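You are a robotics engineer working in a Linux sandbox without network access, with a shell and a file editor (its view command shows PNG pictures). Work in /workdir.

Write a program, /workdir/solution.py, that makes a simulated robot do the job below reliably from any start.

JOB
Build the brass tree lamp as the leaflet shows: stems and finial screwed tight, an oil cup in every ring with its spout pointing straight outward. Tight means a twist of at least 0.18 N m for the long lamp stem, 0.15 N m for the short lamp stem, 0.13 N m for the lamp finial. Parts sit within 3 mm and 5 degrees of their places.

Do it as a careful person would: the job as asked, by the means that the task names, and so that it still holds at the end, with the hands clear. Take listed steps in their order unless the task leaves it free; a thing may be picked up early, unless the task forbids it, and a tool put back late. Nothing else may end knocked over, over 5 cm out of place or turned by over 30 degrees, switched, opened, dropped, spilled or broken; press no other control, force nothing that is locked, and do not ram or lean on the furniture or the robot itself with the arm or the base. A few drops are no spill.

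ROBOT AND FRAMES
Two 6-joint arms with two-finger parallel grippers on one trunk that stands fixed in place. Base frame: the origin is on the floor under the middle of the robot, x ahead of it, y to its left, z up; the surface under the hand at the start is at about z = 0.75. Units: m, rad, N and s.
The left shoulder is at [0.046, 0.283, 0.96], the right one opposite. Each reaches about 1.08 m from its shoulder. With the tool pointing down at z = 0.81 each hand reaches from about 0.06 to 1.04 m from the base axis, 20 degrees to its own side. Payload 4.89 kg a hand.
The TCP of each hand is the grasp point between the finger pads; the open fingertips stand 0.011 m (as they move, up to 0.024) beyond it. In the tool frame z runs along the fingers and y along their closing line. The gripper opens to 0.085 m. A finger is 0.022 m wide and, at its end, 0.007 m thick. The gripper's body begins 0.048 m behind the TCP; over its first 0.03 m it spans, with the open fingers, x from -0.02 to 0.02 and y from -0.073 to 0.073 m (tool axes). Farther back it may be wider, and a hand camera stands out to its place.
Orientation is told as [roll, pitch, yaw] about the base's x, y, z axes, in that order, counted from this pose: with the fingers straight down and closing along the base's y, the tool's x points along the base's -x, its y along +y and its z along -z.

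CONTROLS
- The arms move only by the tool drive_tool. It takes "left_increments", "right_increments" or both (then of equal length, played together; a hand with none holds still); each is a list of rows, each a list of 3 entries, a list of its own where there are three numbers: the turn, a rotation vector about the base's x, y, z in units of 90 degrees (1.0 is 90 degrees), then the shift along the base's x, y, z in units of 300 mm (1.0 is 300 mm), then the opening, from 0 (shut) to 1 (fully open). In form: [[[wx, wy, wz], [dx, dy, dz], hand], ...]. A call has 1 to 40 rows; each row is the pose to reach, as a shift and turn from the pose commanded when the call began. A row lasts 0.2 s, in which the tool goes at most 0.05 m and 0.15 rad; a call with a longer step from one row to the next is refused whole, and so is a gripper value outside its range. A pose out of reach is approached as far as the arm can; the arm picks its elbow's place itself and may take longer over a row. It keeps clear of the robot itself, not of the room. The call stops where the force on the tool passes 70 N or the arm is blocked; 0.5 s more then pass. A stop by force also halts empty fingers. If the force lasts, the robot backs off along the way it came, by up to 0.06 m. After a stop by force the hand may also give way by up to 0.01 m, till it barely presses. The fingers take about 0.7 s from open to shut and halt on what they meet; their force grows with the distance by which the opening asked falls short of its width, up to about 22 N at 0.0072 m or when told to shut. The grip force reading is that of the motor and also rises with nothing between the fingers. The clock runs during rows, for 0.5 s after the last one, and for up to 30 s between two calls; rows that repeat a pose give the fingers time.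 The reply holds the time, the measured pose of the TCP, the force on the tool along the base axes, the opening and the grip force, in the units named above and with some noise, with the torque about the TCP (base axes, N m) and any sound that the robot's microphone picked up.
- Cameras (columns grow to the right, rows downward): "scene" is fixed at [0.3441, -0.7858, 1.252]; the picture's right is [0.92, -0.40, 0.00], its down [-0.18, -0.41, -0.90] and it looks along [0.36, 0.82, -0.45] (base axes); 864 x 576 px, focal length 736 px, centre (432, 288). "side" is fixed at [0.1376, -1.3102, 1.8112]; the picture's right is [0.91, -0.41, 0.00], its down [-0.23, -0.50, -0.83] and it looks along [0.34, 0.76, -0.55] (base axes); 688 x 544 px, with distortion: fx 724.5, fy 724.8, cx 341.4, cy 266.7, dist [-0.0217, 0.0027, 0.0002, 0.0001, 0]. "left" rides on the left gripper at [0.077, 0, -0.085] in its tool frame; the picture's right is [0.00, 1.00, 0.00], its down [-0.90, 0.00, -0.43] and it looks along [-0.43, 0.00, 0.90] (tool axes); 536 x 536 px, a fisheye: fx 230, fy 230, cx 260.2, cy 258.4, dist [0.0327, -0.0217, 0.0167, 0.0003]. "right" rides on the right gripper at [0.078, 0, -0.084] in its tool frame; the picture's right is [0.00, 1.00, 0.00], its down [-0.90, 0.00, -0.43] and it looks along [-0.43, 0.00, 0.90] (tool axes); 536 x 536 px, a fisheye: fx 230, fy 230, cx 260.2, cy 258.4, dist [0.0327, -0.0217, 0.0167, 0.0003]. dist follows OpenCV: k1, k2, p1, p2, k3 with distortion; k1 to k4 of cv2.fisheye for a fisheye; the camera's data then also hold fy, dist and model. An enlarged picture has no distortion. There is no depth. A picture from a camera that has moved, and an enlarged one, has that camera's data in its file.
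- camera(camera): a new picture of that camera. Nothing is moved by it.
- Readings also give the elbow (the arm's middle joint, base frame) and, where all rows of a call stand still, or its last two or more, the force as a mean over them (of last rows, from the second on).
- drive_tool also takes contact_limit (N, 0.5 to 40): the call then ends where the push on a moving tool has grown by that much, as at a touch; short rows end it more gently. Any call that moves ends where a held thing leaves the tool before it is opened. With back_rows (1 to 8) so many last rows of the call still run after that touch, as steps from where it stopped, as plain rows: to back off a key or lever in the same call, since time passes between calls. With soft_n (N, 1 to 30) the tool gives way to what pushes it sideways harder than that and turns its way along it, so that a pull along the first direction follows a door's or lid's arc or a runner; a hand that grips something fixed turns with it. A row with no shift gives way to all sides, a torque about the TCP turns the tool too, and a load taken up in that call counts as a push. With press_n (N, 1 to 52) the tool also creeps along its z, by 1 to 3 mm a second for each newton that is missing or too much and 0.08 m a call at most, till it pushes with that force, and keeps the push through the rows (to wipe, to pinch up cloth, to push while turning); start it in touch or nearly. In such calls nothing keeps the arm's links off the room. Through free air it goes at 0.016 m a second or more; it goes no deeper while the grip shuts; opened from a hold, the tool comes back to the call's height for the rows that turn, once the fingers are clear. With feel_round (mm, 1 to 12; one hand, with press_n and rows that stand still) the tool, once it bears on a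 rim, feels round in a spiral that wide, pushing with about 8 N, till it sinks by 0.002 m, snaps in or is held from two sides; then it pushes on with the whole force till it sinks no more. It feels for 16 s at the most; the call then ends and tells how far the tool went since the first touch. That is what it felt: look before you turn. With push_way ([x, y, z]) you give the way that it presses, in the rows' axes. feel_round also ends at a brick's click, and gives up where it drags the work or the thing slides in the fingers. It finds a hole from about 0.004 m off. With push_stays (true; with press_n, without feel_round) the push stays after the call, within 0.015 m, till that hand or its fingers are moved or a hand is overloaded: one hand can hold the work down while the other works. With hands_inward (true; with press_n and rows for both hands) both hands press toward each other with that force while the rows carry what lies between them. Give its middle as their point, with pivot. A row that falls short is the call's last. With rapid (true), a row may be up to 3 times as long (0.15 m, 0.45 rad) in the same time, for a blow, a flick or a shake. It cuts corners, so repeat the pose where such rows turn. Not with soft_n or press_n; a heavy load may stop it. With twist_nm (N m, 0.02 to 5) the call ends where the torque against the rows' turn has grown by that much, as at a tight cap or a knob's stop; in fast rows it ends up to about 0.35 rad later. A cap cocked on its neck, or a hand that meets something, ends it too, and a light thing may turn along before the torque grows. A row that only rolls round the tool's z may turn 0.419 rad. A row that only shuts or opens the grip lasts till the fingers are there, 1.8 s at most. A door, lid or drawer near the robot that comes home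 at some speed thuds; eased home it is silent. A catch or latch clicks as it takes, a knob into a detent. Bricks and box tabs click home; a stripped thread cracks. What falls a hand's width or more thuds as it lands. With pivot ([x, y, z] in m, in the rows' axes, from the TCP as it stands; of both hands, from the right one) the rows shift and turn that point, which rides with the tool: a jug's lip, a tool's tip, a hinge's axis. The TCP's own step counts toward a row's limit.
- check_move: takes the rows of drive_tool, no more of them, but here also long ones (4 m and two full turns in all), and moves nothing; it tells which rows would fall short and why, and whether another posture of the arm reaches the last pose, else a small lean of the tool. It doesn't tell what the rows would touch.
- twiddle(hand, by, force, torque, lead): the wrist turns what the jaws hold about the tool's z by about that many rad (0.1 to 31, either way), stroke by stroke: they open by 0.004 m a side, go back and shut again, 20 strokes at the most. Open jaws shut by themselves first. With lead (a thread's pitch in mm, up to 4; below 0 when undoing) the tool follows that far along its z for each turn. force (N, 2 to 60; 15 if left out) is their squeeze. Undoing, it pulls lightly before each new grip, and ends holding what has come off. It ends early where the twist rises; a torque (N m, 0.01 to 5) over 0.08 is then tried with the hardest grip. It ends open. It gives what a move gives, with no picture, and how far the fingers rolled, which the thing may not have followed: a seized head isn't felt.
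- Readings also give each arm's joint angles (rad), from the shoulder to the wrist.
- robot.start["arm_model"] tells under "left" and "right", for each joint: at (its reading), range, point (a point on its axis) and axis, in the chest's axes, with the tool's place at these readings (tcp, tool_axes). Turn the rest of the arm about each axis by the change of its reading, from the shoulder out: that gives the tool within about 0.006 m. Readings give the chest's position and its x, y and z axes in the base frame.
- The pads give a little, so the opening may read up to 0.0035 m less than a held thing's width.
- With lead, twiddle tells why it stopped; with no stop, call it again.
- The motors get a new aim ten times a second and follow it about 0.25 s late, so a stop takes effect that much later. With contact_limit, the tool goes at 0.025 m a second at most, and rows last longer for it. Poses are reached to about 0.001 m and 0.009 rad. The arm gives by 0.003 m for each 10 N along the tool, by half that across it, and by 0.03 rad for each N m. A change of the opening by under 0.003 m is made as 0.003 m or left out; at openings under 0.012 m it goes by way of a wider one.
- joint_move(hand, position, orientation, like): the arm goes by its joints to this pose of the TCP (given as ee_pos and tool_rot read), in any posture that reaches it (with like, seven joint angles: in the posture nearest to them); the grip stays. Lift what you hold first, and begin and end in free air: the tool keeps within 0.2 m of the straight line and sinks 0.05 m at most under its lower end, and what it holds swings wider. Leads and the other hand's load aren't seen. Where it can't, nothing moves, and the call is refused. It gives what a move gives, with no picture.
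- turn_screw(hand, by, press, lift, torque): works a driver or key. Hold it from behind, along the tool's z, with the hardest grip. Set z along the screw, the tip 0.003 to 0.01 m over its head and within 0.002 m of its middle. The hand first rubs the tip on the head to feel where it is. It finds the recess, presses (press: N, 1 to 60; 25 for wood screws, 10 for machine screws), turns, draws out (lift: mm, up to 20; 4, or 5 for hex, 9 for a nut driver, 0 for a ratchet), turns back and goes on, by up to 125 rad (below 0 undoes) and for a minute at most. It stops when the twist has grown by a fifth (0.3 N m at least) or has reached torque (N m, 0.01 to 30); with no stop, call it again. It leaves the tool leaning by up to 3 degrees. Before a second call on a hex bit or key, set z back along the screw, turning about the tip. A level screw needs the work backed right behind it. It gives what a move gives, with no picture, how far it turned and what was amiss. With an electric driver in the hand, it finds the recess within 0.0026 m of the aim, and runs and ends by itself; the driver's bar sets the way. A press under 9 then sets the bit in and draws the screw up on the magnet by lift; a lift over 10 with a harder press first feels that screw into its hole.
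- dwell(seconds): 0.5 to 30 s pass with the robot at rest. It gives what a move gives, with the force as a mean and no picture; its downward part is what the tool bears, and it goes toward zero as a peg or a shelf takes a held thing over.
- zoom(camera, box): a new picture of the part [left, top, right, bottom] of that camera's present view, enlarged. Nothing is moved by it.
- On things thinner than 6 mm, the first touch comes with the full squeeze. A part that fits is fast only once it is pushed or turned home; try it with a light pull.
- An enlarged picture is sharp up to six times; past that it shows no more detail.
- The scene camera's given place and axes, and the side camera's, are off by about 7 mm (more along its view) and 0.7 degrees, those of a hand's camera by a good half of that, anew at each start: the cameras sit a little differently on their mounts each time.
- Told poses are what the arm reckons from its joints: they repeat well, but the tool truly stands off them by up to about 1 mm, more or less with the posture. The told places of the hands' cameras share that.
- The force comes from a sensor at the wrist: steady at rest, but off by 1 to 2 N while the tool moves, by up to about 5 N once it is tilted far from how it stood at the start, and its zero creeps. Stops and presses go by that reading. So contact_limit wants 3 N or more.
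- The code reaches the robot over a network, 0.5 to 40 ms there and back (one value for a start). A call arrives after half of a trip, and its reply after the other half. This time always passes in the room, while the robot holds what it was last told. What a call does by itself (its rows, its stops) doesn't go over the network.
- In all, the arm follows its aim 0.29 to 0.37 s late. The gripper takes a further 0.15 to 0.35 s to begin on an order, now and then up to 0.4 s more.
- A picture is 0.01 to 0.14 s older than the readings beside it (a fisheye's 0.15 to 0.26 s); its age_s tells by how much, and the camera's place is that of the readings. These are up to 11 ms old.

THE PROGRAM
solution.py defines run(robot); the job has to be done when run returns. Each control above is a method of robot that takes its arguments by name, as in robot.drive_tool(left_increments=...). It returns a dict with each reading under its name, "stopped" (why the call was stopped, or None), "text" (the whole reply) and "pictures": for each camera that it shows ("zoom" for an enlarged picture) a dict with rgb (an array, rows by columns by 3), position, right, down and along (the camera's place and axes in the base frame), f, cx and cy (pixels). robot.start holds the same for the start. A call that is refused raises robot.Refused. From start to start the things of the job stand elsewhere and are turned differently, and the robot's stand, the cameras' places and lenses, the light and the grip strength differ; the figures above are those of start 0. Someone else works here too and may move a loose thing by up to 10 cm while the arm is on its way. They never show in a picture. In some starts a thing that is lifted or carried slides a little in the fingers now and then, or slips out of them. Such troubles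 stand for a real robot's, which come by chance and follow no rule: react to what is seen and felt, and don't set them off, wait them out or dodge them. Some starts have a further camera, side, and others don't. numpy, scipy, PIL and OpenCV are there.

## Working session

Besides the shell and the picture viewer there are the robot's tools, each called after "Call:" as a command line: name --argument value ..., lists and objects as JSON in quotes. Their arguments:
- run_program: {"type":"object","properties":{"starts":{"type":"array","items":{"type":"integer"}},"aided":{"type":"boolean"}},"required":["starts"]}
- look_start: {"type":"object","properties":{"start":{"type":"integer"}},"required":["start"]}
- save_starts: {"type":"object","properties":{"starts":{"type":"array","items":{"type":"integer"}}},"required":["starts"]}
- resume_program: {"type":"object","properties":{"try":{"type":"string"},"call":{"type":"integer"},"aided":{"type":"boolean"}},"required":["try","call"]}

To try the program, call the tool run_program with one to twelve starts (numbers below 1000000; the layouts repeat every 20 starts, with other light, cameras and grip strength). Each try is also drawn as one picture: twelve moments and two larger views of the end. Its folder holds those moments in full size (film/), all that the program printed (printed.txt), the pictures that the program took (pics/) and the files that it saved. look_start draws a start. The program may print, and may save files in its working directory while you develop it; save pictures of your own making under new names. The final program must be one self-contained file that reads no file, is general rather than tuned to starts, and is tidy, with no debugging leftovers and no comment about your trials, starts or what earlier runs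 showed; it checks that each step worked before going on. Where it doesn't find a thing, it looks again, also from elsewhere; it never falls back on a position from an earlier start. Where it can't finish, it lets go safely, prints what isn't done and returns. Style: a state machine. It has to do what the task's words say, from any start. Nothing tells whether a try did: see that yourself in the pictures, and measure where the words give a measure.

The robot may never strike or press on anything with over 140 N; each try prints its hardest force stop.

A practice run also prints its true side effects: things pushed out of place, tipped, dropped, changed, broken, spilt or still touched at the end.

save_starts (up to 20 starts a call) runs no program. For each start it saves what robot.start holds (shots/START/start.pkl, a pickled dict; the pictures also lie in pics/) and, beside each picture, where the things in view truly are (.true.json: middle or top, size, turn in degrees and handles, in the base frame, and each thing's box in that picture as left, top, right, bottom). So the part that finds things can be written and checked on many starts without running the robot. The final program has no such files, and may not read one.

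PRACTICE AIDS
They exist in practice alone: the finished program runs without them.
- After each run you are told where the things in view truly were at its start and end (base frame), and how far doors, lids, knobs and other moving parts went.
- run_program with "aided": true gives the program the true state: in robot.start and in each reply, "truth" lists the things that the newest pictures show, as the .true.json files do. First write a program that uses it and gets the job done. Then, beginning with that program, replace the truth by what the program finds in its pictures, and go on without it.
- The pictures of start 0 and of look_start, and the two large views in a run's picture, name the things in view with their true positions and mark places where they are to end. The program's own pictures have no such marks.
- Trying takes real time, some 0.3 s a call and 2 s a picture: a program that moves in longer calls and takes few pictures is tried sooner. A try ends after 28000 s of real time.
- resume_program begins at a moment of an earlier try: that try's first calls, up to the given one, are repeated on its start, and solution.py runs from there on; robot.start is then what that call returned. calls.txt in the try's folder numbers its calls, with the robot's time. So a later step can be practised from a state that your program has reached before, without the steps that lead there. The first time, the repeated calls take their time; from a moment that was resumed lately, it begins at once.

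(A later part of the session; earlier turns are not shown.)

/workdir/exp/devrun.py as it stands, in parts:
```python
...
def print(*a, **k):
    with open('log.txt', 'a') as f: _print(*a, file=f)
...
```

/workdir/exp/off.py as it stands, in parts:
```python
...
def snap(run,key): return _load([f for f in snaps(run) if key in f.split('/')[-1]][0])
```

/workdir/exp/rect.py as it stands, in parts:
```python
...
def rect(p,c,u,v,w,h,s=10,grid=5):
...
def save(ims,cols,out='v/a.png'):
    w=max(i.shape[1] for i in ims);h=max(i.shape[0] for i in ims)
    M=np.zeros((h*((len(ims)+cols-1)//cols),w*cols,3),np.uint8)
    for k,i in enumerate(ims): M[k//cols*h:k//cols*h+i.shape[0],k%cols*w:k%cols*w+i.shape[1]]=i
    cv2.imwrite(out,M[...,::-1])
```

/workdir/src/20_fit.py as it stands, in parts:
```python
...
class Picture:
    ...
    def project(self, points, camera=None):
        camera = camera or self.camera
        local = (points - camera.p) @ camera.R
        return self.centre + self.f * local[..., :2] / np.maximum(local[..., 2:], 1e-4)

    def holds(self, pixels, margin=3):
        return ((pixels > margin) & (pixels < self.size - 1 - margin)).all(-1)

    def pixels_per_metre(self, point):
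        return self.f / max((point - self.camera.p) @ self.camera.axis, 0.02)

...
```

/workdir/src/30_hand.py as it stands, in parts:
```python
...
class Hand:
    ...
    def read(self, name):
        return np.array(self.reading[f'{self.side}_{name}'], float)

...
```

```bash
cd /workdir && cat src/45_plan.py src/50_look.py
```

```text
# ---------------------------------------------------------------- planning a move

Grip = collections.namedtuple('Grip', 'tool opening')
Grip.__doc__ = "The tool's pose in the part's frame, and the opening with which the fingers come and go."
Move = collections.namedtuple('Move', 'hand body grip goal step')
Move.__doc__ = 'A part to be taken to a goal: on the lamp for this step, or on the mat if step is None.'
HOVER, LEAST_GAP, GOOD_GAP = 55 * MM, 1.5 * MM, 6 * MM
LAMP_RADIUS = TIERS[0].reach + 29 * MM


def standing(body):
    return body.pose.tilt < 20 * DEG


def grips(body, along_axis=False):
    """Ways to take a body, as costs and grips. along_axis leaves only those from straight above."""
    shape, hold = body.shape, body.shape.hold
    if standing(body):
        turns = np.arange(0, 360, 10) * DEG
        pitches = np.array([0] if along_axis or shape in TIERS else [0, 15, -15, 30, -30]) * DEG
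    else:
        level = bearing(body.pose.R.T @ np.cross(Z, body.pose.axis)) - math.pi / 2
        turns = level + np.array([0, 15, -15, 30, -30, 180, 195, 165, 210, 150]) * DEG
        pitches = np.arange(-180, 180, 7.5) * DEG
    for turn, pitch in itertools.product(turns, pitches):
        R = rot(Z * turn) @ rot(Y * pitch) @ DOWN
        lean, slope = angle_between(body.pose.R @ R[:, 2], -Z), abs((body.pose.R @ R[:, 1])[2])
        askew = abs(wrap(turn, math.pi)) if shape is CUP else 0
        if lean > 56 * DEG or askew > 41 * DEG:
            continue
        depth = hold.depth if standing(body) else 4 * MM
        tool = Pose(R, Z * hold.height - R[:, 2] * (fingertip(hold.width) - depth))
        for spare in (14 * MM, 7 * MM):
            yield 2 * slope + askew + 2 * lean * standing(body) + 0.4 * (spare < 10 * MM), Grip(tool, hold.width + spare)


def above(pose, height=HOVER):
    return pose.shifted(Z * height)


def cheapest(options, rate):
    """The option with the least cost plus rating, or None. Ratings aren't negative and are dear to work out."""
    least, chosen = math.inf, None
    for cost, option in sorted(options, key=lambda pair: pair[0]):
        if cost >= least - 0.15:
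            break
        if (total := cost + rate(option)) < least:
            least, chosen = total, option
    return chosen


def strain(hand, tool):
    """The cost of a long reach and of a wrist near the end of its range; inf out of reach."""
    slack = min(hand.arm.slack(tool), hand.arm.slack(above(tool)))
    if slack < 4 * MM:
        return math.inf
    return 0.005 / (slack + 0.01) + 0.5 * abs(tool.p[1] - hand.arm.base[1]) + 0.03 * hand.arm.roll(tool) ** 2


class Planner:
    """Chooses hands, grips and places for the table as it is known now. Costs are inf for what can't be done."""

    def __init__(self, bench, hands):
        self.bench, self.hands = bench, hands
        self.takes, self.taking = functools.cache(self.takes), functools.cache(self.taking)

    def supposing(self, lamp=None, **changes):
        """A planner for the table as it would be with another lamp, or with an old body replaced by a new one."""
        bench = copy.copy(self.bench)
        bench.lamp = lamp or bench.lamp
        bench.replace(changes.get('old'), changes.get('new'))
        return Planner(bench, self.hands)

    def access(self, hand, body, tool, opening):
        """The cost of crowding where the hand comes down to this pose, leaving the body out."""
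        room = Room(self.bench, hand.arm, opening, without=body)
        if room.gap(tool) < LEAST_GAP or room.gap(above(tool)) < GOOD_GAP:
            return math.inf
        if not room.passes(above(tool), tool, lambda pose: LEAST_GAP):
            return math.inf
        return 2 * max(0.0, 1 - room.near(tool, room.boxes) / GOOD_GAP)

    def takes(self, body, along_axis=False):
        """Costs, hands and grips within reach of the body, the best first."""
        takes = [(cost + strain(hand, body.pose @ grip.tool), hand, grip)
                 for cost, grip in grips(body, along_axis) for hand in self.hands]
        return sorted((take for take in takes if take[0] < math.inf), key=lambda take: take[0])

    def taking(self, hand, body, grip):
        """The cost of crowding in taking the body with this grip and lifting it."""
        if hand.load:
            return 0.0
        tool = body.pose @ grip.tool
        cost = self.access(hand, body, tool, grip.opening)
        cost += sum(np.linalg.norm(tool.p - failed.p) < 0.02 and np.linalg.norm(rotvec(tool.R @ failed.R.T)) < 0.25
                    for failed in self.bench.failed_grips)
        laden = Room(self.bench, hand.arm, body.shape.hold.width, body.at(grip.tool.inv()), body)
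        if cost < math.inf and laden.passes(above(tool, 0.03), above(tool), lambda pose: 3 * MM):
            return cost
        return math.inf

    def best_move(self, body, takes, goals, step=None, useful=lambda goal: True):
        """The cheapest move of the body to one of the goals."""
        def rate(move):
            cost = self.taking(move.hand, body, move.grip)
            if cost < math.inf:
                cost += self.access(move.hand, body, move.goal @ move.grip.tool, move.grip.opening)
            return cost if cost < math.inf and useful(move.goal) else math.inf

        options = []
        for (cost, hand, grip), goal in itertools.product(takes, goals):
            tool = goal @ grip.tool
            if (lean := angle_between(tool.axis, -Z)) < 70 * DEG:
                cost += strain(hand, tool) + 2 * max(0.0, lean - 45 * DEG)
                options.append((cost, Move(hand, body, grip, goal, step)))
        return cheapest(options, rate)

    def mounting(self, body, step):
        """A move that takes the body straight to its place on the lamp."""
        if not standing(body):
            return None
        places = self.bench.lamp.places(step)
        if step.shape in SPINDLES:
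            places = [places[0].turned(Z * turn) for turn in np.arange(0, 360, 60) * DEG]
        return self.best_move(body, self.takes(body, step.shape in SPINDLES), places, step)

    def spots(self, body, radius):
        """Free places for the body, well away from the lamp, the roomiest and handiest first."""
        (spots, room), axis = self.bench.free_spots(body), self.bench.lamp.foot.pose.p
        room, away = room - radius, np.linalg.norm(spots - axis, axis=1) - radius - LAMP_RADIUS
        costs = (np.linalg.norm(spots - body.middle, axis=1) + np.abs(spots[:, 0] - axis[0] + 0.05)
                 + 8 * np.maximum(0.05 - room, 0) + 8 * np.maximum(0.06 - away, 0))
        chosen = []
        for k in np.argsort(costs):
            if room[k] > 12 * MM and away[k] > 25 * MM and all(np.linalg.norm(spots[k] - spot) > 0.06 for spot in chosen):
                chosen.append(spots[k])
        return chosen

    def shifting(self, body, rest, useful=lambda goal: True, takes=None):
        """A move that sets the body down on the mat, resting this way, where it is of use."""
        takes = [take for take in takes or self.takes(body) if take[2].tool.axis @ rest.pose.R[2] < -math.cos(70 * DEG)]
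        takes = list(itertools.islice((take for take in takes if self.taking(take[1], body, take[2]) < math.inf), 60))
        radius = np.linalg.norm(rest.pose(body.shape.vertices)[:, :2], axis=1).max()
        for spot in self.spots(body, radius) if takes else ():
            goals = [upright(spot, turn) @ rest.pose for turn in np.arange(0, 360, 45) * DEG]
            if move := self.best_move(body, takes, goals, useful=useful):
                return move
        return None

    def staging(self, body, step):
        """A move that stands the body where a hand can take it on to the lamp."""
        @functools.cache
        def mountable(p, yaw):
            moved = body.at(upright(p, yaw))
            return self.supposing(old=body, new=moved).mounting(moved, step)

        return self.shifting(body, body.shape.rests[0], lambda goal: mountable(tuple(goal.p), goal.yaw * (body.shape is CUP)))

    def turning(self, body):
        """A move that lays a lying spindle down with its top toward the robot, so that it can be stood up."""
        if body.shape not in SPINDLES or standing(body):
            return None
        return self.shifting(body, body.shape.rests[1], lambda goal: goal.axis @ X < -0.5)

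    def clearing(self, body):
        """A move that takes the body out of the way."""
        return self.shifting(body, body.shape.rests[0]) or self.turning(body)

    def putting_down(self, hand):
        """A move that sets down what the hand holds."""
        body = hand.held
        takes = [(0.0, hand, Grip(hand.load.pose.inv(), body.shape.hold.width + 10 * MM))]
        for move in filter(None, (self.shifting(body, rest, takes=takes) for rest in body.shape.rests)):
            return move
        raise Trouble(f'no place was found to put the {body.shape.name} down')

    def shut_in(self):
        """The loose parts that the finished lamp would leave no room to take."""
        later = self.supposing(self.bench.lamp.finished())
        return [body for body in self.bench.loose if body.shape is not TIERS[0] and self.from_axis(body) < 0.2
                and not any(later.taking(hand, body, grip) < 1 for _, hand, grip in self.takes(body))]

    def from_axis(self, body):
        return np.linalg.norm((body.skin - self.bench.lamp.foot.pose.p)[:, :2], axis=1).min()

    def moves(self, step):
        """What could be done toward the step, the most direct first; None for what turns out not to work."""
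        if step == STEPS[0]:
            yield from map(self.clearing, self.shut_in())
        parts = sorted((body for body in self.bench.loose if body.shape is step.shape), key=self.from_axis)
        yield from (self.mounting(body, step) for body in parts)
        yield from (self.staging(body, step) for body in parts)
        yield from map(self.turning, parts)
        for body in parts:
            around = cKDTree(body.skin)
            yield from (self.clearing(other) for other in self.bench.loose
                        if other is not body and around.query(other.skin)[0].min() < 25 * MM)

    def next_move(self, step):
        for move in filter(None, self.moves(step)):
            return move
        raise Trouble(f'no way was found to take the {step.shape.name}')


# ---------------------------------------------------------------- moving about and looking

TABLE_HEIGHT = 0.75
CALIBRATION_VIEWS = [(0.34, 0, 0.05, 0), (0.25, -1.9, 0.35, 0), (0.27, -0.9, 0.95, 0.5), (0.23, 0, 0.6, 0),
                     (0.27, 0.9, 0.95, 0.5), (0.25, 1.9, 0.35, 0), (0.22, 2.7, 0.15, 0)]
SIDE_VIEWS = [(0.24, -0.9, 0.9, 0.45), (0.24, 0.9, 0.9, 0.45)]


class Station:
    """The two hands at the table: takes them from place to place and keeps the bench up to date."""

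    def __init__(self, robot):
        self.hands = [Hand(robot, 'left'), Hand(robot, 'right')]
        self.bench = Bench(TABLE_HEIGHT)

    def room(self, hand):
        return Room(self.bench, hand.arm, hand.opening if hand.load else max(hand.opening, hand.asked), hand.load)

    def park(self, hand):
        rest = Pose(DOWN, (0.45, hand.arm.base[1] * 1.07, 1.08))
        if np.linalg.norm(hand.pose.p - rest.p) > 0.02:
            hand.move(*self.room(hand).route(hand.pose, rest))

    def rise(self, hand):
        hand.move(self.room(hand).raised(hand.pose, hand.pose.p[2] + HOVER), step=0.02)

    def travel(self, hand, goal):
        for other in self.hands:
            if other is not hand:
                self.park(other)
        hand.move(*self.room(hand).route(hand.pose, goal))

    def nearest_hand(self, point):
        return min(self.hands, key=lambda hand: np.linalg.norm(point - hand.arm.base))

    def look(self, hand, point, radius, poses):
        """A list with a picture of the point from the first of these poses that the hand can take, if any."""
        room = self.room(hand)
        for pose in poses:
            if hand.arm.slack(pose) > 8 * MM and room.gap(pose) > 8 * MM:
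                self.travel(hand, pose)
                return [hand.picture(point, radius)]
        return []

    def look_around(self, hand, point, radius, views):
        """Pictures of the point, each from a distance, a side counted from the robot's, a slant and a lean."""
        home = bearing(hand.arm.base - point)
        return [picture for distance, side, slant, lean in views
                for picture in self.look(hand, point, radius, [hand.eye_on(point, distance, home + side, slant, lean)])]

    def look_down(self, hand, point, distance, radius, side=0.0):
        """A list with a picture of the point from as nearly overhead as the hand can get."""
        home, outward = bearing(hand.arm.base - point), math.copysign(2.2, hand.arm.base[1])
        poses = (hand.eye_on(point, distance, home + turn, 0).shifted(back * heading(home))
                 for back in np.arange(0, 0.3, 0.02) for turn in (side, outward))
        return self.look(hand, point, radius, poses)

    def lookouts(self, hand):
        """Points that cover the hand's half of the mat."""
        (near, right), (_, left) = self.bench.mat
        across = np.linspace((left + right) / 2, left if hand.side == 'left' else right, 12)[[2, 7, 11]]
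        return [np.array([near + x, y, self.bench.level]) for x, row in ((0.11, across), (0.36, across[::-1])) for y in row]

    def plan_of(self, pictures, screens):
        return Plan(pictures, self.bench.mat[0] - (0.2, 0.04), self.bench.mat[1] + 0.04, self.bench.level, screens)

    def take_stock(self, pictures):
        """Forgets the loose parts that the pictures show to be gone, and looks in them for what is missing."""
        bench = self.bench
        plan = self.plan_of(pictures, bench.fixtures())
        for body in list(bench.loose):
            if (views := plan.views_of(body)) and likeness(views, body, bench.others(body)) < 0.4:
                bench.replace(body)
        bench.loose += self.plan_of(pictures, bench.others()).find(bench.missing())

    def note_bare_places(self, pictures):
        """Notes the pegs, and where things can be put down. A standing spindle may hide a peg."""
        bench = self.bench
        plan = self.plan_of(pictures, bench.others())
        bench.specks = (find_specks(plan, bench.mat),)
        spots = plan.points[::5, ::5][within(plan.points[::5, ::5], bench.mat, 0.04)]
        for body in bench.loose:
            if body.shape in SPINDLES:
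                spots = spots[np.linalg.norm((spots - body.middle)[:, :2], axis=1) > 0.04]
        bench.bare = spots

    def check_lamp(self, pictures, held=()):
        """Fits the lamp to the pictures, seeking it farther afield if it isn't where it was."""
        known, others = self.bench.lamp, [*held, *self.bench.loose]
        for reach in (0, 6 * MM, 0.11):
            lamp = known.sought(pictures, reach, others) if reach else known.fitted(pictures, others)
            if lamp.agreement(pictures, others) > 0.45:
                self.bench.lamp = lamp
                return
        raise Trouble('the lamp does not look as it should')

    def check_part(self, pictures, step):
        """Whether a cup or spindle sits in its place. If it isn't on the lamp, or a cup sits badly, it comes off the list."""
        lamp = self.bench.lamp
        others, place = self.bench.others(lamp[step]), lamp.place(step)
        lamp[step] = seen = fit_seated(pictures, lamp[step].at(place), others)
        if agreement(pictures, seen, others) < 0.35:
            del lamp[step]
            return False
        aside, height = np.linalg.norm((seen.pose.p - place.p)[:2]), (seen.pose.p - place.p)[2]
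        turn = abs(wrap(seen.pose.yaw - place.yaw)) * (step.shape is CUP)
        if aside < 2.2 * MM and height < 2 * MM and seen.pose.tilt < 3.5 * DEG and turn < 3 * DEG:
            return True
        if step.shape is CUP:
            self.bench.replace(None, lamp.pop(step))
        return False
```

```bash
cd /workdir && ls runs/ && ls runs/016_start3 runs/016_start2 && cat runs/016_start3/printed.txt | tail -20; tail -5 runs/016_start3/log.txt; tail -3 runs/016_start3/calls.txt; grep -n "" runs/016_start2/log.txt | sed -n 1,400p | cut -c1-220 | grep -v "close:\|felt False" | tail -150
```

```text
002_start0
003_start0
004_start1
005_start0
006_start0
007_start0
009_start1
009_start10
009_start13
009_start18
009_start4
009_start8
010_start1
011_start1
012_start1
013_start1
014_start1
015_start1
016_start0
016_start2
016_start3
016_start5
runs/016_start2:
calls.txt
film
film.png
log.txt
pics
printed.txt
snap
solution.py

runs/016_start3:
calls.txt
film
film.png
log.txt
pics
printed.txt
snap
solution.py
[0 t=0 cpu=1] look_round
[6 t=15 cpu=3] survey
55 131.9 s zoom
56 134.8 s drive_tool
57 134.8 s zoom
232:[315 t=1102 cpu=137] carry
233:[316 t=1110 cpu=138] aim
234:    held: shift [ 0.56 -0.11 -1.12] turn [ 0.7 -0.1  1.2] agr 0.64->0.82 like 0.92
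235:    lamp: shift [ 0.22 -0.01  0.59] yaws [-17.4  25.9] agr [0.85 0.84 0.   0.79 0.61]
236:[317 t=1110 cpu=139] lower
238:[321 t=1119 cpu=139] release
239:[323 t=1124 cpu=139] check
240:    lamp: shift [-0.29 -0.06 -0.32] yaws [-17.3  25.9] agr [0.89 0.76 0.   0.7  0.55]
241:    seated oil cup off [-0.37  0.59  1.3 ] tilt 0.5 turn 0.2 agr 0.93
242:[324 t=1124 cpu=141] choose
243:[324 t=1124 cpu=141] approach r oil cup [ 0.7   -0.283  0.772] -> oil cup 2 of the medium lamp tier
245:[327 t=1135 cpu=142] grasp
247:[330 t=1144 cpu=142] carry
248:[332 t=1156 cpu=143] aim
249:    held: shift [ 0.81  0.01 -2.57] turn [-0.2  0.7  0.1] agr 0.33->0.84 like 0.93
250:    lamp: shift [0.32 0.04 0.1 ] yaws [-17.1  26.2] agr [0.8  0.73 0.   0.82 0.79]
251:[333 t=1156 cpu=144] lower
252:    #337 r 15 rows {'contact_limit': 4.0} -> stopped in row 14 (right hand): touch F[ 0.6 -0.1  1.6] T[0.04 0.06 0.04] op 39.7
253:      felt True off goal [-0.06 -0.09  2.36]
254:[337 t=1164 cpu=144] release
255:[339 t=1169 cpu=144] check
256:    lamp: shift [ 0.24 -0.11 -0.2 ] yaws [-17.   26.2] agr [0.64 0.77 0.   0.74 0.73]
257:    seated oil cup off [-0.05  0.23  0.81] tilt 0.1 turn 0.2 agr 0.90
258:[340 t=1169 cpu=146] choose
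259:[340 t=1169 cpu=146] approach r oil cup [ 0.775 -0.282  0.772] -> oil cup 3 of the medium lamp tier
261:[342 t=1177 cpu=147] grasp
263:[345 t=1186 cpu=147] carry
264:[346 t=1190 cpu=147] aim
265:    held: shift [-0.06  0.03 -0.56] turn [ 0.5 -0.5 -0.3] agr 0.55->0.83 like 0.94
266:    lamp: shift [-0.2   0.3  -0.14] yaws [-17.1  26.1] agr [0.83 0.75 0.   0.65 0.78]
267:[347 t=1190 cpu=148] lower
268:    #349 r 15 rows {'contact_limit': 4.0} -> stopped in row 15 (right hand): touch F[0.8 0.5 1.5] T[-0.03  0.09  0.05] op 39.7
269:      felt True off goal [ 0.21 -0.03  2.16]
270:[349 t=1197 cpu=148] release
271:[351 t=1201 cpu=148] check
272:    lamp: shift [0.03 0.28 0.14] yaws [-17.2  26. ] agr [0.75 0.78 0.79 0.74 0.79]
273:    seated oil cup off [ 0.16 -0.27  0.78] tilt 0.2 turn -0.4 agr 0.92
274:[352 t=1201 cpu=150] choose
275:[352 t=1201 cpu=150] approach r oil cup [ 0.626 -0.283  0.772] -> oil cup 4 of the medium lamp tier
277:[354 t=1209 cpu=151] grasp
279:[357 t=1218 cpu=151] carry
280:[358 t=1222 cpu=151] aim
281:    held: shift [ 0.3   0.04 -1.  ] turn [ 0.1  0.3 -0.1] agr 0.42->0.82 like 0.96
282:    lamp: shift [ 0.08 -1.1   0.17] yaws [-16.8  26.1] agr [0.6  0.59 0.   0.69 0.71]
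283:[359 t=1222 cpu=152] lower
285:[363 t=1232 cpu=152] release
286:[365 t=1236 cpu=152] check
287:    lamp: shift [-0.44  0.76  0.16] yaws [-17.  26.] agr [0.39 0.72 0.   0.67 0.55]
288:    lamp: shift [-0.44  0.76  0.16] yaws [-17.  26.] agr [0.39 0.72 0.   0.67 0.55]
289:    lamp: shift [-0.44  0.76  0.16] yaws [-17.  26.] agr [0.39 0.72 0.   0.67 0.55]
290:check: the lamp does not look as it should
291:[366 t=1236 cpu=156] recover
292:[366 t=1236 cpu=156] choose
293:[366 t=1236 cpu=156] approach l small lamp tier [0.892 0.45  0.767] -> small lamp tier
295:[369 t=1250 cpu=157] grasp
297:[372 t=1259 cpu=157] carry
298:[373 t=1264 cpu=157] aim
299:    held: shift [ 0.16 -0.14 -0.56] turn [ 0.   0.  -0.1] agr 0.70->0.75 like 0.94
300:    lamp: shift [-0.08  0.66 -0.18] yaws [-17.1  25.8] agr [0.83 0.73 0.58 0.61 0.74]
301:[374 t=1264 cpu=159] lower
302:    #376 l 30 rows {'contact_limit': 4.0} -> stopped in row 30 (left hand): touch F[-1.4  0.9  0.2] T[-0.09 -0.19  0.01] op 30.4
303:      felt True off goal [ 0.23 -0.11  1.45]
304:[376 t=1275 cpu=159] release
305:[378 t=1279 cpu=159] check
306:    lamp: shift [0.17 0.   0.17] yaws [-17.1  26.  -16.8] agr [0.88 0.7  0.61 0.64 0.78 0.79]
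307:[379 t=1279 cpu=160] choose
308:[379 t=1279 cpu=162] approach r lamp finial [ 0.852 -0.198  0.795] -> [ 0.678 -0.202  0.759]
310:[382 t=1291 cpu=162] grasp
312:[385 t=1300 cpu=162] carry
313:[386 t=1303 cpu=162] aim
314:    held: shift [-0.36 -0.05 -0.09] turn [-0.4  0.2 -0.1] agr 0.66->0.79 like 0.95
315:[387 t=1303 cpu=162] lower
317:[391 t=1310 cpu=162] release
318:[393 t=1315 cpu=162] choose
319:[393 t=1315 cpu=163] approach l lamp finial [ 0.678 -0.202  0.795] -> lamp finial
321:[396 t=1326 cpu=163] grasp
323:[399 t=1334 cpu=163] carry
324:[400 t=1340 cpu=163] aim
325:    held: shift [ 0.05 -0.08 -0.3 ] turn [ 0.3 -0.   0. ] agr 0.61->0.67 like 0.94
326:    lamp: shift [-0.11 -0.05  0.05] yaws [-17.1  26.  -16.8] agr [0.87 0.76 0.56 0.65 0.75 0.72]
327:[401 t=1340 cpu=165] lower
328:    #405 l 18 rows {'contact_limit': 4.0} -> stopped in row 15 (left hand): touch F[-0.3  1.8 -0.6] T[-0.16 -0.06  0.04] op 25.9
329:      felt True off goal [0.17 0.24 6.79]
330:[405 t=1349 cpu=165] screw
331:    #406 twiddle {'hand': 'left', 'by': 31, 'force': 6, 'lead': 1.0} -> None | fingers rolled: 15.01 strokes: 8
332:    #410 twiddle {'hand': 'left', 'by': 31, 'force': 6, 'lead': 1.0} -> None | fingers rolled: 15.708 strokes: 6
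333:    #414 twiddle {'hand': 'left', 'by': 31, 'force': 6, 'lead': 1.0} -> it turns too hard, or the strokes slip, at about 0.64 N m | fingers rolled: 6.964 strokes: 7 stopped: it turns too hard, or the strokes slip, at
334:[417 t=1546 cpu=165] tighten
335:twists [0.   0.19 0.25]
336:[421 t=1552 cpu=165] release
337:[423 t=1556 cpu=165] check
338:    lamp: shift [-0.03  0.08 -0.56] yaws [-17.4  25.7 -17.5] agr [0.87 0.69 0.64 0.65 0.69 0.74 0.62]
339:    seated lamp finial off [ 0.14  0.21 -0.57] tilt 0.2 turn 0.0 agr 0.70
340:[428 t=1567 cpu=169] choose
341:[428 t=1567 cpu=171] approach r oil cup [ 0.961 -0.209  0.772] -> [ 0.678 -0.212  0.759]
343:[431 t=1582 cpu=171] grasp
345:[434 t=1591 cpu=171] carry
346:[435 t=1594 cpu=171] aim
347:    held: shift [-0.19  0.04 -1.06] turn [ 0.3 -0.4  0. ] agr 0.38->0.76 like 0.90
348:[436 t=1594 cpu=172] lower
349:    #440 r 8 rows {'contact_limit': 4.0} -> stopped in row 8 (right hand): touch F[1.  0.5 2.3] T[-0.01  0.15  0.02] op 39.7
350:      felt True off goal [0.64 0.02 2.74]
351:[440 t=1601 cpu=172] release
352:[442 t=1606 cpu=172] choose
353:[442 t=1606 cpu=172] approach l oil cup [ 0.674 -0.212  0.772] -> oil cup 1 of the small lamp tier
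355:[446 t=1619 cpu=173] grasp
357:[449 t=1628 cpu=173] carry
358:[450 t=1636 cpu=173] aim
359:    held: shift [ 0.45 -0.12 -0.99] turn [ 0.4  0.1 -0.8] agr 0.68->0.85 like 0.95
360:    lamp: shift [-0.13 -0.1   0.41] yaws [-17.4  25.7 -17.5] agr [0.59 0.77 0.45 0.64 0.62 0.7  0.69]
361:[451 t=1636 cpu=174] lower
362:    #455 l 15 rows {'contact_limit': 4.0} -> stopped in row 14 (left hand): touch F[-2.   1.  -0.4] T[-0.15 -0.25  0.03] op 39.7
363:      felt True off goal [-0.38 -0.02  1.85]
364:[455 t=1646 cpu=174] release
365:[457 t=1650 cpu=174] check
366:    lamp: shift [ 0.24  0.07 -0.18] yaws [-17.4  25.6 -17.5] agr [0.71 0.74 0.57 0.64 0.78 0.63 0.73]
367:    seated oil cup off [-0.35 -0.13 -0.12] tilt 0.3 turn 0.2 agr 0.90
368:[458 t=1650 cpu=176] choose
369:choose: no way was found to take the oil cup
370:[458 t=1650 cpu=176] recover
371:[458 t=1650 cpu=176] choose
372:choose: no way was found to take the oil cup
373:[458 t=1650 cpu=176] recover
374:[458 t=1650 cpu=176] choose
375:choose: no way was found to take the oil cup
376:[458 t=1650 cpu=176] recover
377:[458 t=1650 cpu=176] choose
378:choose: no way was found to take the oil cup
379:[458 t=1650 cpu=176] recover
380:[458 t=1650 cpu=176] choose
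381:choose: no way was found to take the oil cup
382:[458 t=1650 cpu=176] recover
383:[458 t=1650 cpu=176] choose
384:choose: no way was found to take the oil cup
385:[458 t=1650 cpu=176] recover
386:[458 t=1650 cpu=176] choose
387:choose: no way was found to take the oil cup
388:[458 t=1650 cpu=176] recover
389:[458 t=1650 cpu=176] choose
390:choose: no way was found to take the oil cup
391:[458 t=1650 cpu=176] recover
392:[458 t=1650 cpu=176] choose
393:choose: no way was found to take the oil cup
394:[458 t=1650 cpu=176] recover
395:[458 t=1650 cpu=176] choose
396:choose: no way was found to take the oil cup
397:[458 t=1650 cpu=176] recover
398:[458 t=1650 cpu=176] choose
399:choose: no way was found to take the oil cup
400:[458 t=1650 cpu=176] recover
```

```bash
cd /workdir && grep -n "" runs/016_start2/log.txt | sed -n 100,200p | cut -c1-220; cat runs/016_start3/printed.txt | head; ls -la runs/016_start3/snap; free -m; nproc
```

```text
100:[161 t=556 cpu=92] carry
101:[162 t=564 cpu=93] aim
102:    held: shift [ 0.59 -0.13 -2.49] turn [-0.1  0.2 -0. ] agr 0.33->0.82 like 0.96
103:    lamp: shift [-0.28 -0.28 -0.44] yaws [-14.8] agr [0.81 0.77 0.78]
104:[163 t=564 cpu=94] lower
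105:    #167 l 14 rows {'contact_limit': 4.0} -> stopped in row 14 (left hand): touch F[0.1 0.8 0.4] T[-0.08  0.    0.02] op 39.7
106:      felt True off goal [0.51 0.14 2.44]
107:[167 t=574 cpu=94] release
108:[169 t=578 cpu=94] check
109:    lamp: shift [-0.22 -0.09  0.08] yaws [-14.8] agr [0.77 0.75 0.57]
110:    seated oil cup off [0.49 0.04 1.04] tilt 0.2 turn -0.1 agr 0.87
111:[170 t=578 cpu=95] choose
112:[170 t=578 cpu=95] approach r oil cup [ 0.7   -0.132  0.772] -> oil cup 4 of the large lamp tier
113:    close: shift [0.5  0.19 0.  ] turn 0.7 agr 0.68 like 0.96
114:[173 t=589 cpu=96] grasp
115:      felt False off goal [-0.21  0.01  0.73]
116:[176 t=598 cpu=96] carry
117:[177 t=604 cpu=96] aim
118:    held: shift [-0.04  0.04 -0.93] turn [ 0.2 -0.3  0.1] agr 0.42->0.85 like 0.85
119:    lamp: shift [ 0.66 -0.07 -0.07] yaws [-14.8] agr [0.77 0.77 0.74]
120:[178 t=604 cpu=97] lower
121:    #182 r 14 rows {'contact_limit': 4.0} -> stopped in row 13 (right hand): touch F[0.1 0.7 0.9] T[-0.07  0.    0.03] op 39.7
122:      felt True off goal [0.32 0.08 2.3 ]
123:[182 t=612 cpu=97] release
124:[184 t=617 cpu=97] check
125:    lamp: shift [-0.24  0.7   0.06] yaws [-14.6] agr [0.72 0.74 0.45]
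126:    seated oil cup off [-0.11 -0.04  0.88] tilt 0.2 turn -0.2 agr 0.87
127:[185 t=617 cpu=98] choose
128:[185 t=617 cpu=99] approach r oil cup [ 0.774 -0.132  0.772] -> oil cup 5 of the large lamp tier
129:    close: shift [-0.49 -0.21  0.  ] turn 0.7 agr 0.87 like 0.94
130:[187 t=623 cpu=99] grasp
131:      felt False off goal [-0.41 -0.15  0.53]
132:[190 t=632 cpu=99] carry
133:    #191 r 14 rows {} -> stopped in row 9 (right hand): the held thing left the tool F[ 0.5  0.8 -0.1] T[-0.06  0.06 -0.01] op 4.8
134:carry: the right hand was stopped: stopped in row 9 (right hand): the held thing left the tool; the commanded pose is now the measured one
135:[191 t=635 cpu=99] recover
136:[191 t=635 cpu=99] carry
137:[192 t=638 cpu=99] aim
138:aim: the part has left the fingers
139:[192 t=638 cpu=99] recover
140:[193 t=640 cpu=99] choose
141:[193 t=640 cpu=99] search
142:[195 t=643 cpu=101] choose
143:[195 t=643 cpu=101] approach r oil cup [ 0.626 -0.132  0.772] -> oil cup 5 of the large lamp tier
144:    close: shift [0.02 0.16 0.  ] turn -0.0 agr 0.73 like 0.96
145:[197 t=649 cpu=101] grasp
146:      felt False off goal [-0.26 -0.33  0.24]
147:    #200 r 9 rows {} -> stopped in row 9 (right hand): the held thing left the tool F[0.  1.3 0.2] T[-0.14 -0.01  0.02] op 28.5
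148:grasp: the right hand was stopped: stopped in row 9 (right hand): the held thing left the tool; the commanded pose is now the measured one
149:[200 t=658 cpu=101] recover
150:[200 t=658 cpu=102] carry
151:[201 t=663 cpu=102] aim
152:aim: the part has left the fingers
153:[201 t=663 cpu=102] recover
154:[202 t=665 cpu=102] choose
155:[202 t=665 cpu=102] search
156:search: not found: oil cup
157:[235 t=773 cpu=115] recover
158:[235 t=773 cpu=115] choose
159:[235 t=773 cpu=116] approach r oil cup [ 0.701 -0.207  0.772] -> oil cup 5 of the large lamp tier
160:    close: shift [-0.49 -0.15  0.  ] turn -0.1 agr 0.85 like 0.97
161:[238 t=786 cpu=116] grasp
162:      felt False off goal [ 0.45 -0.34 -0.09]
163:[241 t=795 cpu=116] carry
164:[242 t=798 cpu=116] aim
165:    held: shift [-0.11  0.01 -0.33] turn [ 0.6 -0.4 -0.1] agr 0.68->0.84 like 0.82
166:    lamp: shift [ 0.08 -0.7  -0.11] yaws [-14.7] agr [0.87 0.76 0.79]
167:[243 t=798 cpu=117] lower
168:    #247 r 15 rows {'contact_limit': 4.0} -> stopped in row 15 (right hand): touch F[0.4 1.2 1.7] T[-0.15  0.07  0.04] op 39.7
169:      felt True off goal [0.14 0.32 1.87]
170:[247 t=807 cpu=117] release
171:[249 t=812 cpu=117] check
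172:    lamp: shift [-0.37  0.48  0.07] yaws [-14.7] agr [0.8  0.81 0.57]
173:    seated oil cup off [-0.06  0.09  0.53] tilt 0.1 turn 0.3 agr 0.91
174:[250 t=812 cpu=118] choose
175:[250 t=812 cpu=119] approach r oil cup [ 0.775 -0.208  0.772] -> oil cup 6 of the large lamp tier
176:    close: shift [-0.8  -0.09  0.  ] turn 0.3 agr 0.75 like 0.96
177:[252 t=816 cpu=119] grasp
178:      felt False off goal [ 0.05 -0.24 -0.5 ]
179:[255 t=825 cpu=119] carry
180:[256 t=829 cpu=119] aim
181:    held: shift [ 0.44  0.01 -1.19] turn [0.1 0.3 0.3] agr 0.55->0.87 like 0.88
182:    lamp: shift [-0.38 -0.56 -0.31] yaws [-14.7] agr [0.66 0.68 0.79]
183:[257 t=829 cpu=120] lower
184:    #260 r 14 rows {'contact_limit': 4.0} -> stopped in row 14 (right hand): touch F[0.3 1.3 2. ] T[-0.14  0.04  0.04] op 39.7
185:      felt True off goal [0.13 0.33 2.87]
186:[260 t=836 cpu=120] release
187:[262 t=841 cpu=120] check
188:    lamp: shift [ 0.35 -0.03  0.36] yaws [-14.8] agr [0.77 0.69 0.3 ]
189:    seated oil cup off [0.28 0.34 1.1 ] tilt 0.2 turn 0.1 agr 0.90
190:[263 t=841 cpu=121] choose
191:[263 t=841 cpu=121] approach l medium lamp tier [0.861 0.267 0.767] -> medium lamp tier
192:    close: shift [0.05 0.42 0.  ] turn 0.1 agr 0.82 like 0.92
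193:[266 t=852 cpu=122] grasp
194:      felt False off goal [ 0.62 -0.19 -0.29]
195:[269 t=861 cpu=122] carry
196:[270 t=868 cpu=124] aim
197:    held: shift [ 0.24 -0.01 -0.46] turn [ 0.  -3.4 -1.2] agr 0.41->0.48 like 0.87
198:    lamp: shift [ 0.35  0.2  -0.02] yaws [-14.8] agr [0.86 0.66 0.56]
199:[271 t=868 cpu=125] lower
200:    #275 l 31 rows {'contact_limit': 4.0} -> stopped in row 31 (left hand): touch F[-0.9  0.8 -2.6] T[-0.11 -0.11  0.02] op 28.8
total 1720
drwxr-xr-x 2 agent agent    4096 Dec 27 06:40 .
drwxr-xr-x 5 agent agent    4096 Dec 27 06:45 ..
-rw-r--r-- 1 agent agent 1725049 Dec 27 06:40 0000_look_round.pics
-rw-r--r-- 1 agent agent    8603 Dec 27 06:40 0000_look_round.pkl
-rw-r--r-- 1 agent agent    8561 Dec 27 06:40 0006_survey.pkl
               total        used        free      shared  buff/cache   available
Mem:            3984         326        3315          13         563        3658
Swap:              0           0           0
2
```

View /workdir/runs/016_start2/film.png

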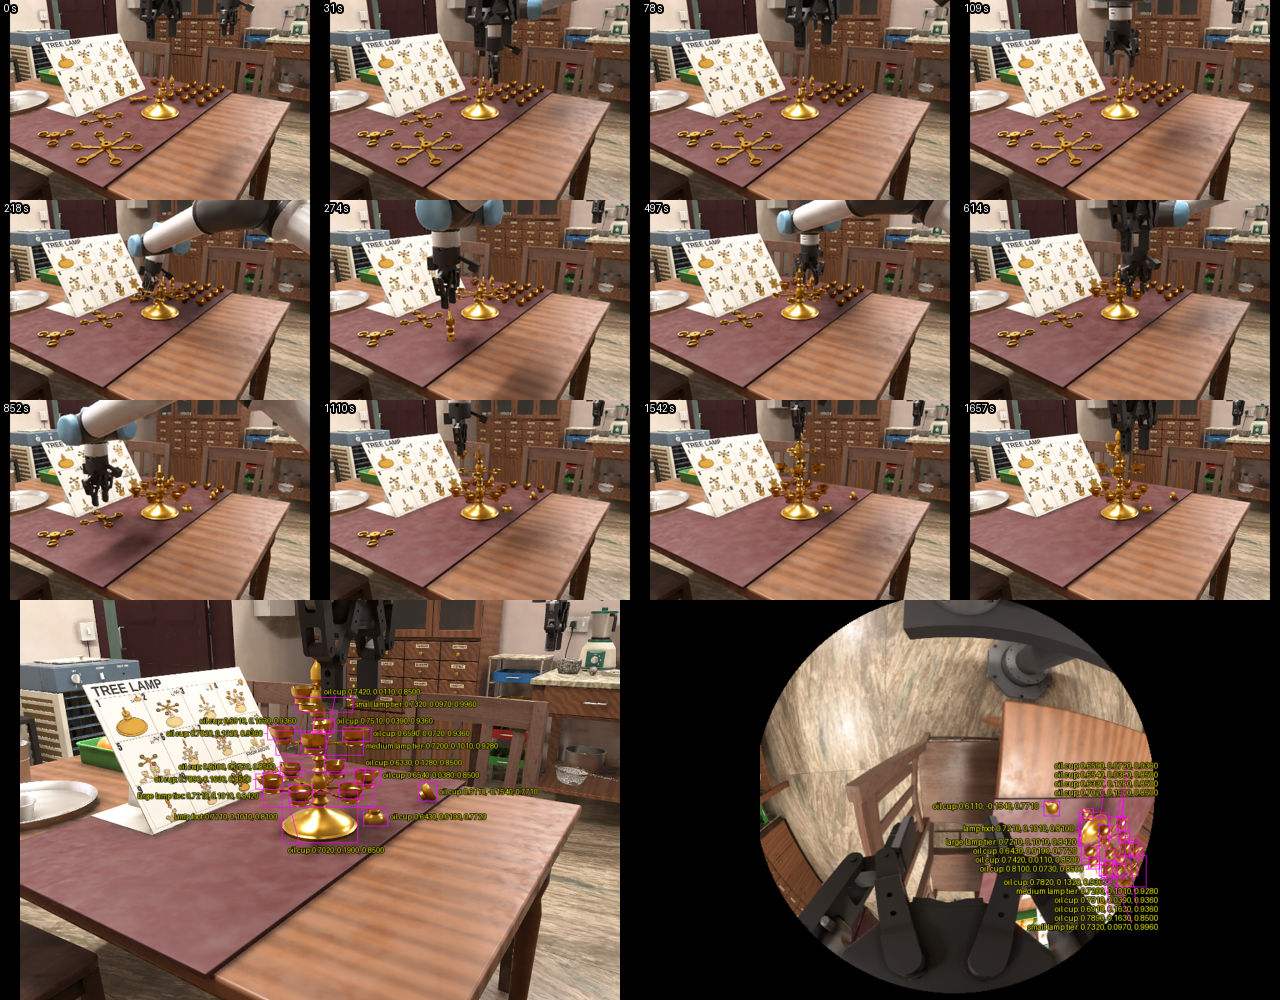

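```bash
cd /workdir && cat exp/off.py exp/rect.py; ls runs/016_start2/film runs/016_start2/snap | head -80; ls runs/016_start2/pics | wc -l
```

```text
exec(open('/workdir/exp/dev.py').read())
_src=open('/workdir/src/20_fit.py').read()
exec(_src.replace("self.nearness_maps, self.silhouettes = {}, {}","self.nearness_maps, self.silhouettes = {}, {}; self.raw = data['rgb']"))
exec(open('/workdir/exp/devrun.py').read());print=_print
def snaps(run): return sorted(glob.glob(f'/workdir/runs/{run}*/snap/*'))
def snap(run,key): return _load([f for f in snaps(run) if key in f.split('/')[-1]][0])
import numpy as np,cv2,pickle
def proj(p,P):
    d=P-p['position'];z=d@p['along']
    return np.stack([p['cx']+p['f']*(d@p['right'])/z,p['cy']+p['f']*(d@p['down'])/z],-1)
def rect(p,c,u,v,w,h,s=10,grid=5):
    c=np.array(c,float);u=np.array(u,float);v=np.array(v,float)
    a=(np.arange(int(w*s))-w*s/2)/s/1000;b=-(np.arange(int(h*s))-h*s/2)/s/1000
    P=c+a[None,:,None]*u+b[:,None,None]*v
    uv=proj(p,P).astype(np.float32)-.5
    im=cv2.remap(p['rgb'],uv[...,0],uv[...,1],cv2.INTER_CUBIC)
    o=im.copy()
    if grid:
        for k in range(-int(w/2//grid),int(w/2//grid)+1):
            x=int(w*s/2+k*grid*s);cv2.line(o,(x,0),(x,im.shape[0]),(0,255,255),1);cv2.putText(im,str(k*grid),(x+1,10),0,.33,(255,255,255))
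        for k in range(-int(h/2//grid),int(h/2//grid)+1):
            y=int(h*s/2-k*grid*s);cv2.line(o,(0,y),(im.shape[1],y),(0,255,255),1);cv2.putText(im,str(k*grid),(1,y-1),0,.33,(255,255,255))
        im=cv2.addWeighted(im,.7,o,.3,0)
    return im
def save(ims,cols,out='v/a.png'):
    w=max(i.shape[1] for i in ims);h=max(i.shape[0] for i in ims)
    M=np.zeros((h*((len(ims)+cols-1)//cols),w*cols,3),np.uint8)
    for k,i in enumerate(ims): M[k//cols*h:k//cols*h+i.shape[0],k%cols*w:k%cols*w+i.shape[1]]=i
    cv2.imwrite(out,M[...,::-1])
runs/016_start2/film:
00_0s.png
01_31s.png
02_78s.png
03_109s.png
04_218s.png
05_274s.png
06_497s.png
07_614s.png
08_852s.png
09_1110s.png
10_1542s.png
11_1657s.png

runs/016_start2/snap:
0000_look_round.pics
0000_look_round.pkl
0006_survey.pics
0006_survey.pkl
0058_approach.pics
0058_approach.pkl
0058_choose.pkl
0060_grasp.pkl
0063_carry.pkl
0064_aim.pics
0064_aim.pkl
0065_lower.pkl
0067_release.pkl
0069_check.pics
0069_check.pkl
0070_approach.pics
0070_approach.pkl
0070_choose.pkl
0072_grasp.pkl
0075_carry.pkl
0076_aim.pics
0076_aim.pkl
0077_lower.pkl
0081_release.pkl
0083_approach.pics
0083_approach.pkl
0083_choose.pkl
0085_grasp.pkl
0088_carry.pkl
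0089_aim.pics
0089_aim.pkl
0090_lower.pkl
0094_release.pkl
0096_approach.pics
0096_approach.pkl
0096_choose.pkl
0098_grasp.pkl
0101_carry.pkl
0102_aim.pics
0102_aim.pkl
0103_lower.pkl
0106_screw.pkl
0114_tighten.pkl
0118_release.pkl
0120_check.pics
0120_check.pkl
0126_approach.pics
0126_approach.pkl
0126_choose.pkl
0128_grasp.pkl
0131_carry.pkl
0132_aim.pics
0132_aim.pkl
0133_lower.pkl
0137_release.pkl
0139_check.pics
0139_check.pkl
0140_approach.pics
0140_approach.pkl
0140_choose.pkl
0142_grasp.pkl
0145_carry.pkl
0147_aim.pics
0147_aim.pkl
0148_lower.pkl
224
```

```bash
cd /workdir && cat exp/dev.py | head -60; cat > exp/d1.py <<'E'
exec(open('/workdir/exp/off.py').read())
import sys; sys.path.insert(0,'exp'); import rect
ims=[]
for key in ('0193_search.pics','0202_search.pics'):
    ps=snap('016_start2',key)
    for pt in ((0.643,0.019,0.772),(0.611,-0.154,0.771)):
        for P in ps:
            uv=P.project(np.array(pt))
            if P.holds(uv,40):
                s=P.pixels_per_metre(np.array(pt))*0.04
                M=np.array([[s/100,0,uv[0]-s],[0,s/100,uv[1]-s]])
                ims.append(cv2.warpAffine(P.raw,M,(200,200),flags=cv2.WARP_INVERSE_MAP|cv2.INTER_CUBIC))
print(len(ims))
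rect.save(ims,6)
E
python3 exp/d1.py
```

```text
import glob,pickle,sys,time
sys.path.insert(0,'/workdir/exp')
import rect
for _f in sorted(glob.glob('/workdir/src/*.py')):
    exec(compile(open(_f).read(),_f,'exec'))
NOM=Pose(np.array([[0,1,0],[-0.90286,0,-0.42993],[-0.42993,0,0.90286]]).T,[0.0769,0,-0.0843])
def oldpic(e,mount=NOM,ee=False):
    p=e['pic'];C=Rotation.from_matrix(np.stack([p['right'],p['down'],p['along']],1)).as_matrix()
    tool=Pose(C,p['position'])@NOM.inv()
    if ee: tool=Pose(tool.R,e['p'])
    P=Picture(p,tool,mount,np.full(3,255.));P.raw=p['rgb'];return P
def overlay(P,bodies,others=(),s=1,crop=None,txt=''):
    im=cv2.resize(np.clip(getattr(P,'raw',P.rgb),0,255).astype(np.uint8),None,fx=s,fy=s,interpolation=cv2.INTER_CUBIC)
    for k,b in enumerate(bodies):
        idx=P.visible_edges(b,list(bodies[:k])+list(bodies[k+1:])+list(others),most=3000)
        if not len(idx): continue
        px,n=P.edge_pixels(b,idx);st,w=P.find_edges(px,n,3.)
        lim=max(1.2,0.25*MM*P.pixels_per_metre(b.middle))
        for q,a,c in zip(px,st,w):
            cv2.circle(im,tuple(np.round(((q+.5)*s-.5)*16).astype(int)),14,(0,160,0) if c>0 and abs(a)<lim else (0,60,255),-1,cv2.LINE_AA,4)
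    if txt: cv2.putText(im,txt,(4,14),0,.5,(0,255,255),1)
    return im
def aspic(P):
    C=P.camera
    return dict(position=C.p,right=C.R[:,0],down=C.R[:,1],along=C.R[:,2],f=P.f,cx=P.centre[0]+.5,cy=P.centre[1]+.5,rgb=P.raw)
def morph(shape,lofts):
    import copy
    s=copy.copy(shape);V=np.concatenate([l.reshape(-1,3) for l in lofts]);s.vertices=V
    s.points=V[s.ends[:,0]]*(1-s.along[:,None])+V[s.ends[:,1]]*s.along[:,None];return s
np.set_printoptions(precision=3,suppress=True,linewidth=160)
def load(run,mounts=None):
    d=pickle.load(open(f'/workdir/runs/{run}/log.pkl','rb'));out={}
    for side,L in d['log'].items():
        white=np.max([white_level(e[1]['rgb']) for e in L[:1]],0)
        for tag,data,R,p,op in L:
            tool=Pose(R,p)
            P=Picture(data,tool,mounts[side] if mounts else TOLD_MOUNT,white,[Body(Shape([box_loft(*b) for b in gripper_boxes(op)[:8]],spacing=1.0),tool)]);P.raw=data['rgb']
            out.setdefault(side,{}).setdefault(tag,[]).append(P)
    return out,d['truth']
RUNS=['009_start%d'%s for s in (1,4,8,10,13,18)]
def cload(r):
    M=pickle.load(open('/workdir/exp/mounts.pkl','rb'))[r]
    D,T=load(r,{s:Pose(*M[s][:2]) for s in M})
    return D,M
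def aligned(r):
    D,M=cload(r);d=M['right'][2]-M['left'][2]
    for L in D['left'].values():
        for P in L: P.tool=P.tool.shifted(d);P.camera=P.camera.shifted(d)
    return D,M['right'][2]
def planview(plan,bodies=(),h=0,s=1.):
    im=np.dstack([plan.layer(h,lambda p:np.ascontiguousarray(p.rgb[...,c]))[0] for c in range(3)]).clip(0,255).astype(np.uint8)
    for b in bodies:
        if b.shape.radius>.2: pts=b.skin[b.skin[:,2]<plan.level+.01]
        else: pts=b.skin[::3]
        im[plan.cells(pts)]=(0,255,0) if b.shape not in SPINDLES else [(0,255,255),(0,80,255),(255,255,255)][SPINDLES.index(b.shape)]
    return cv2.resize(np.ascontiguousarray(im.transpose(1,0,2)[::-1,::-1]),None,fx=s,fy=s)
10
```

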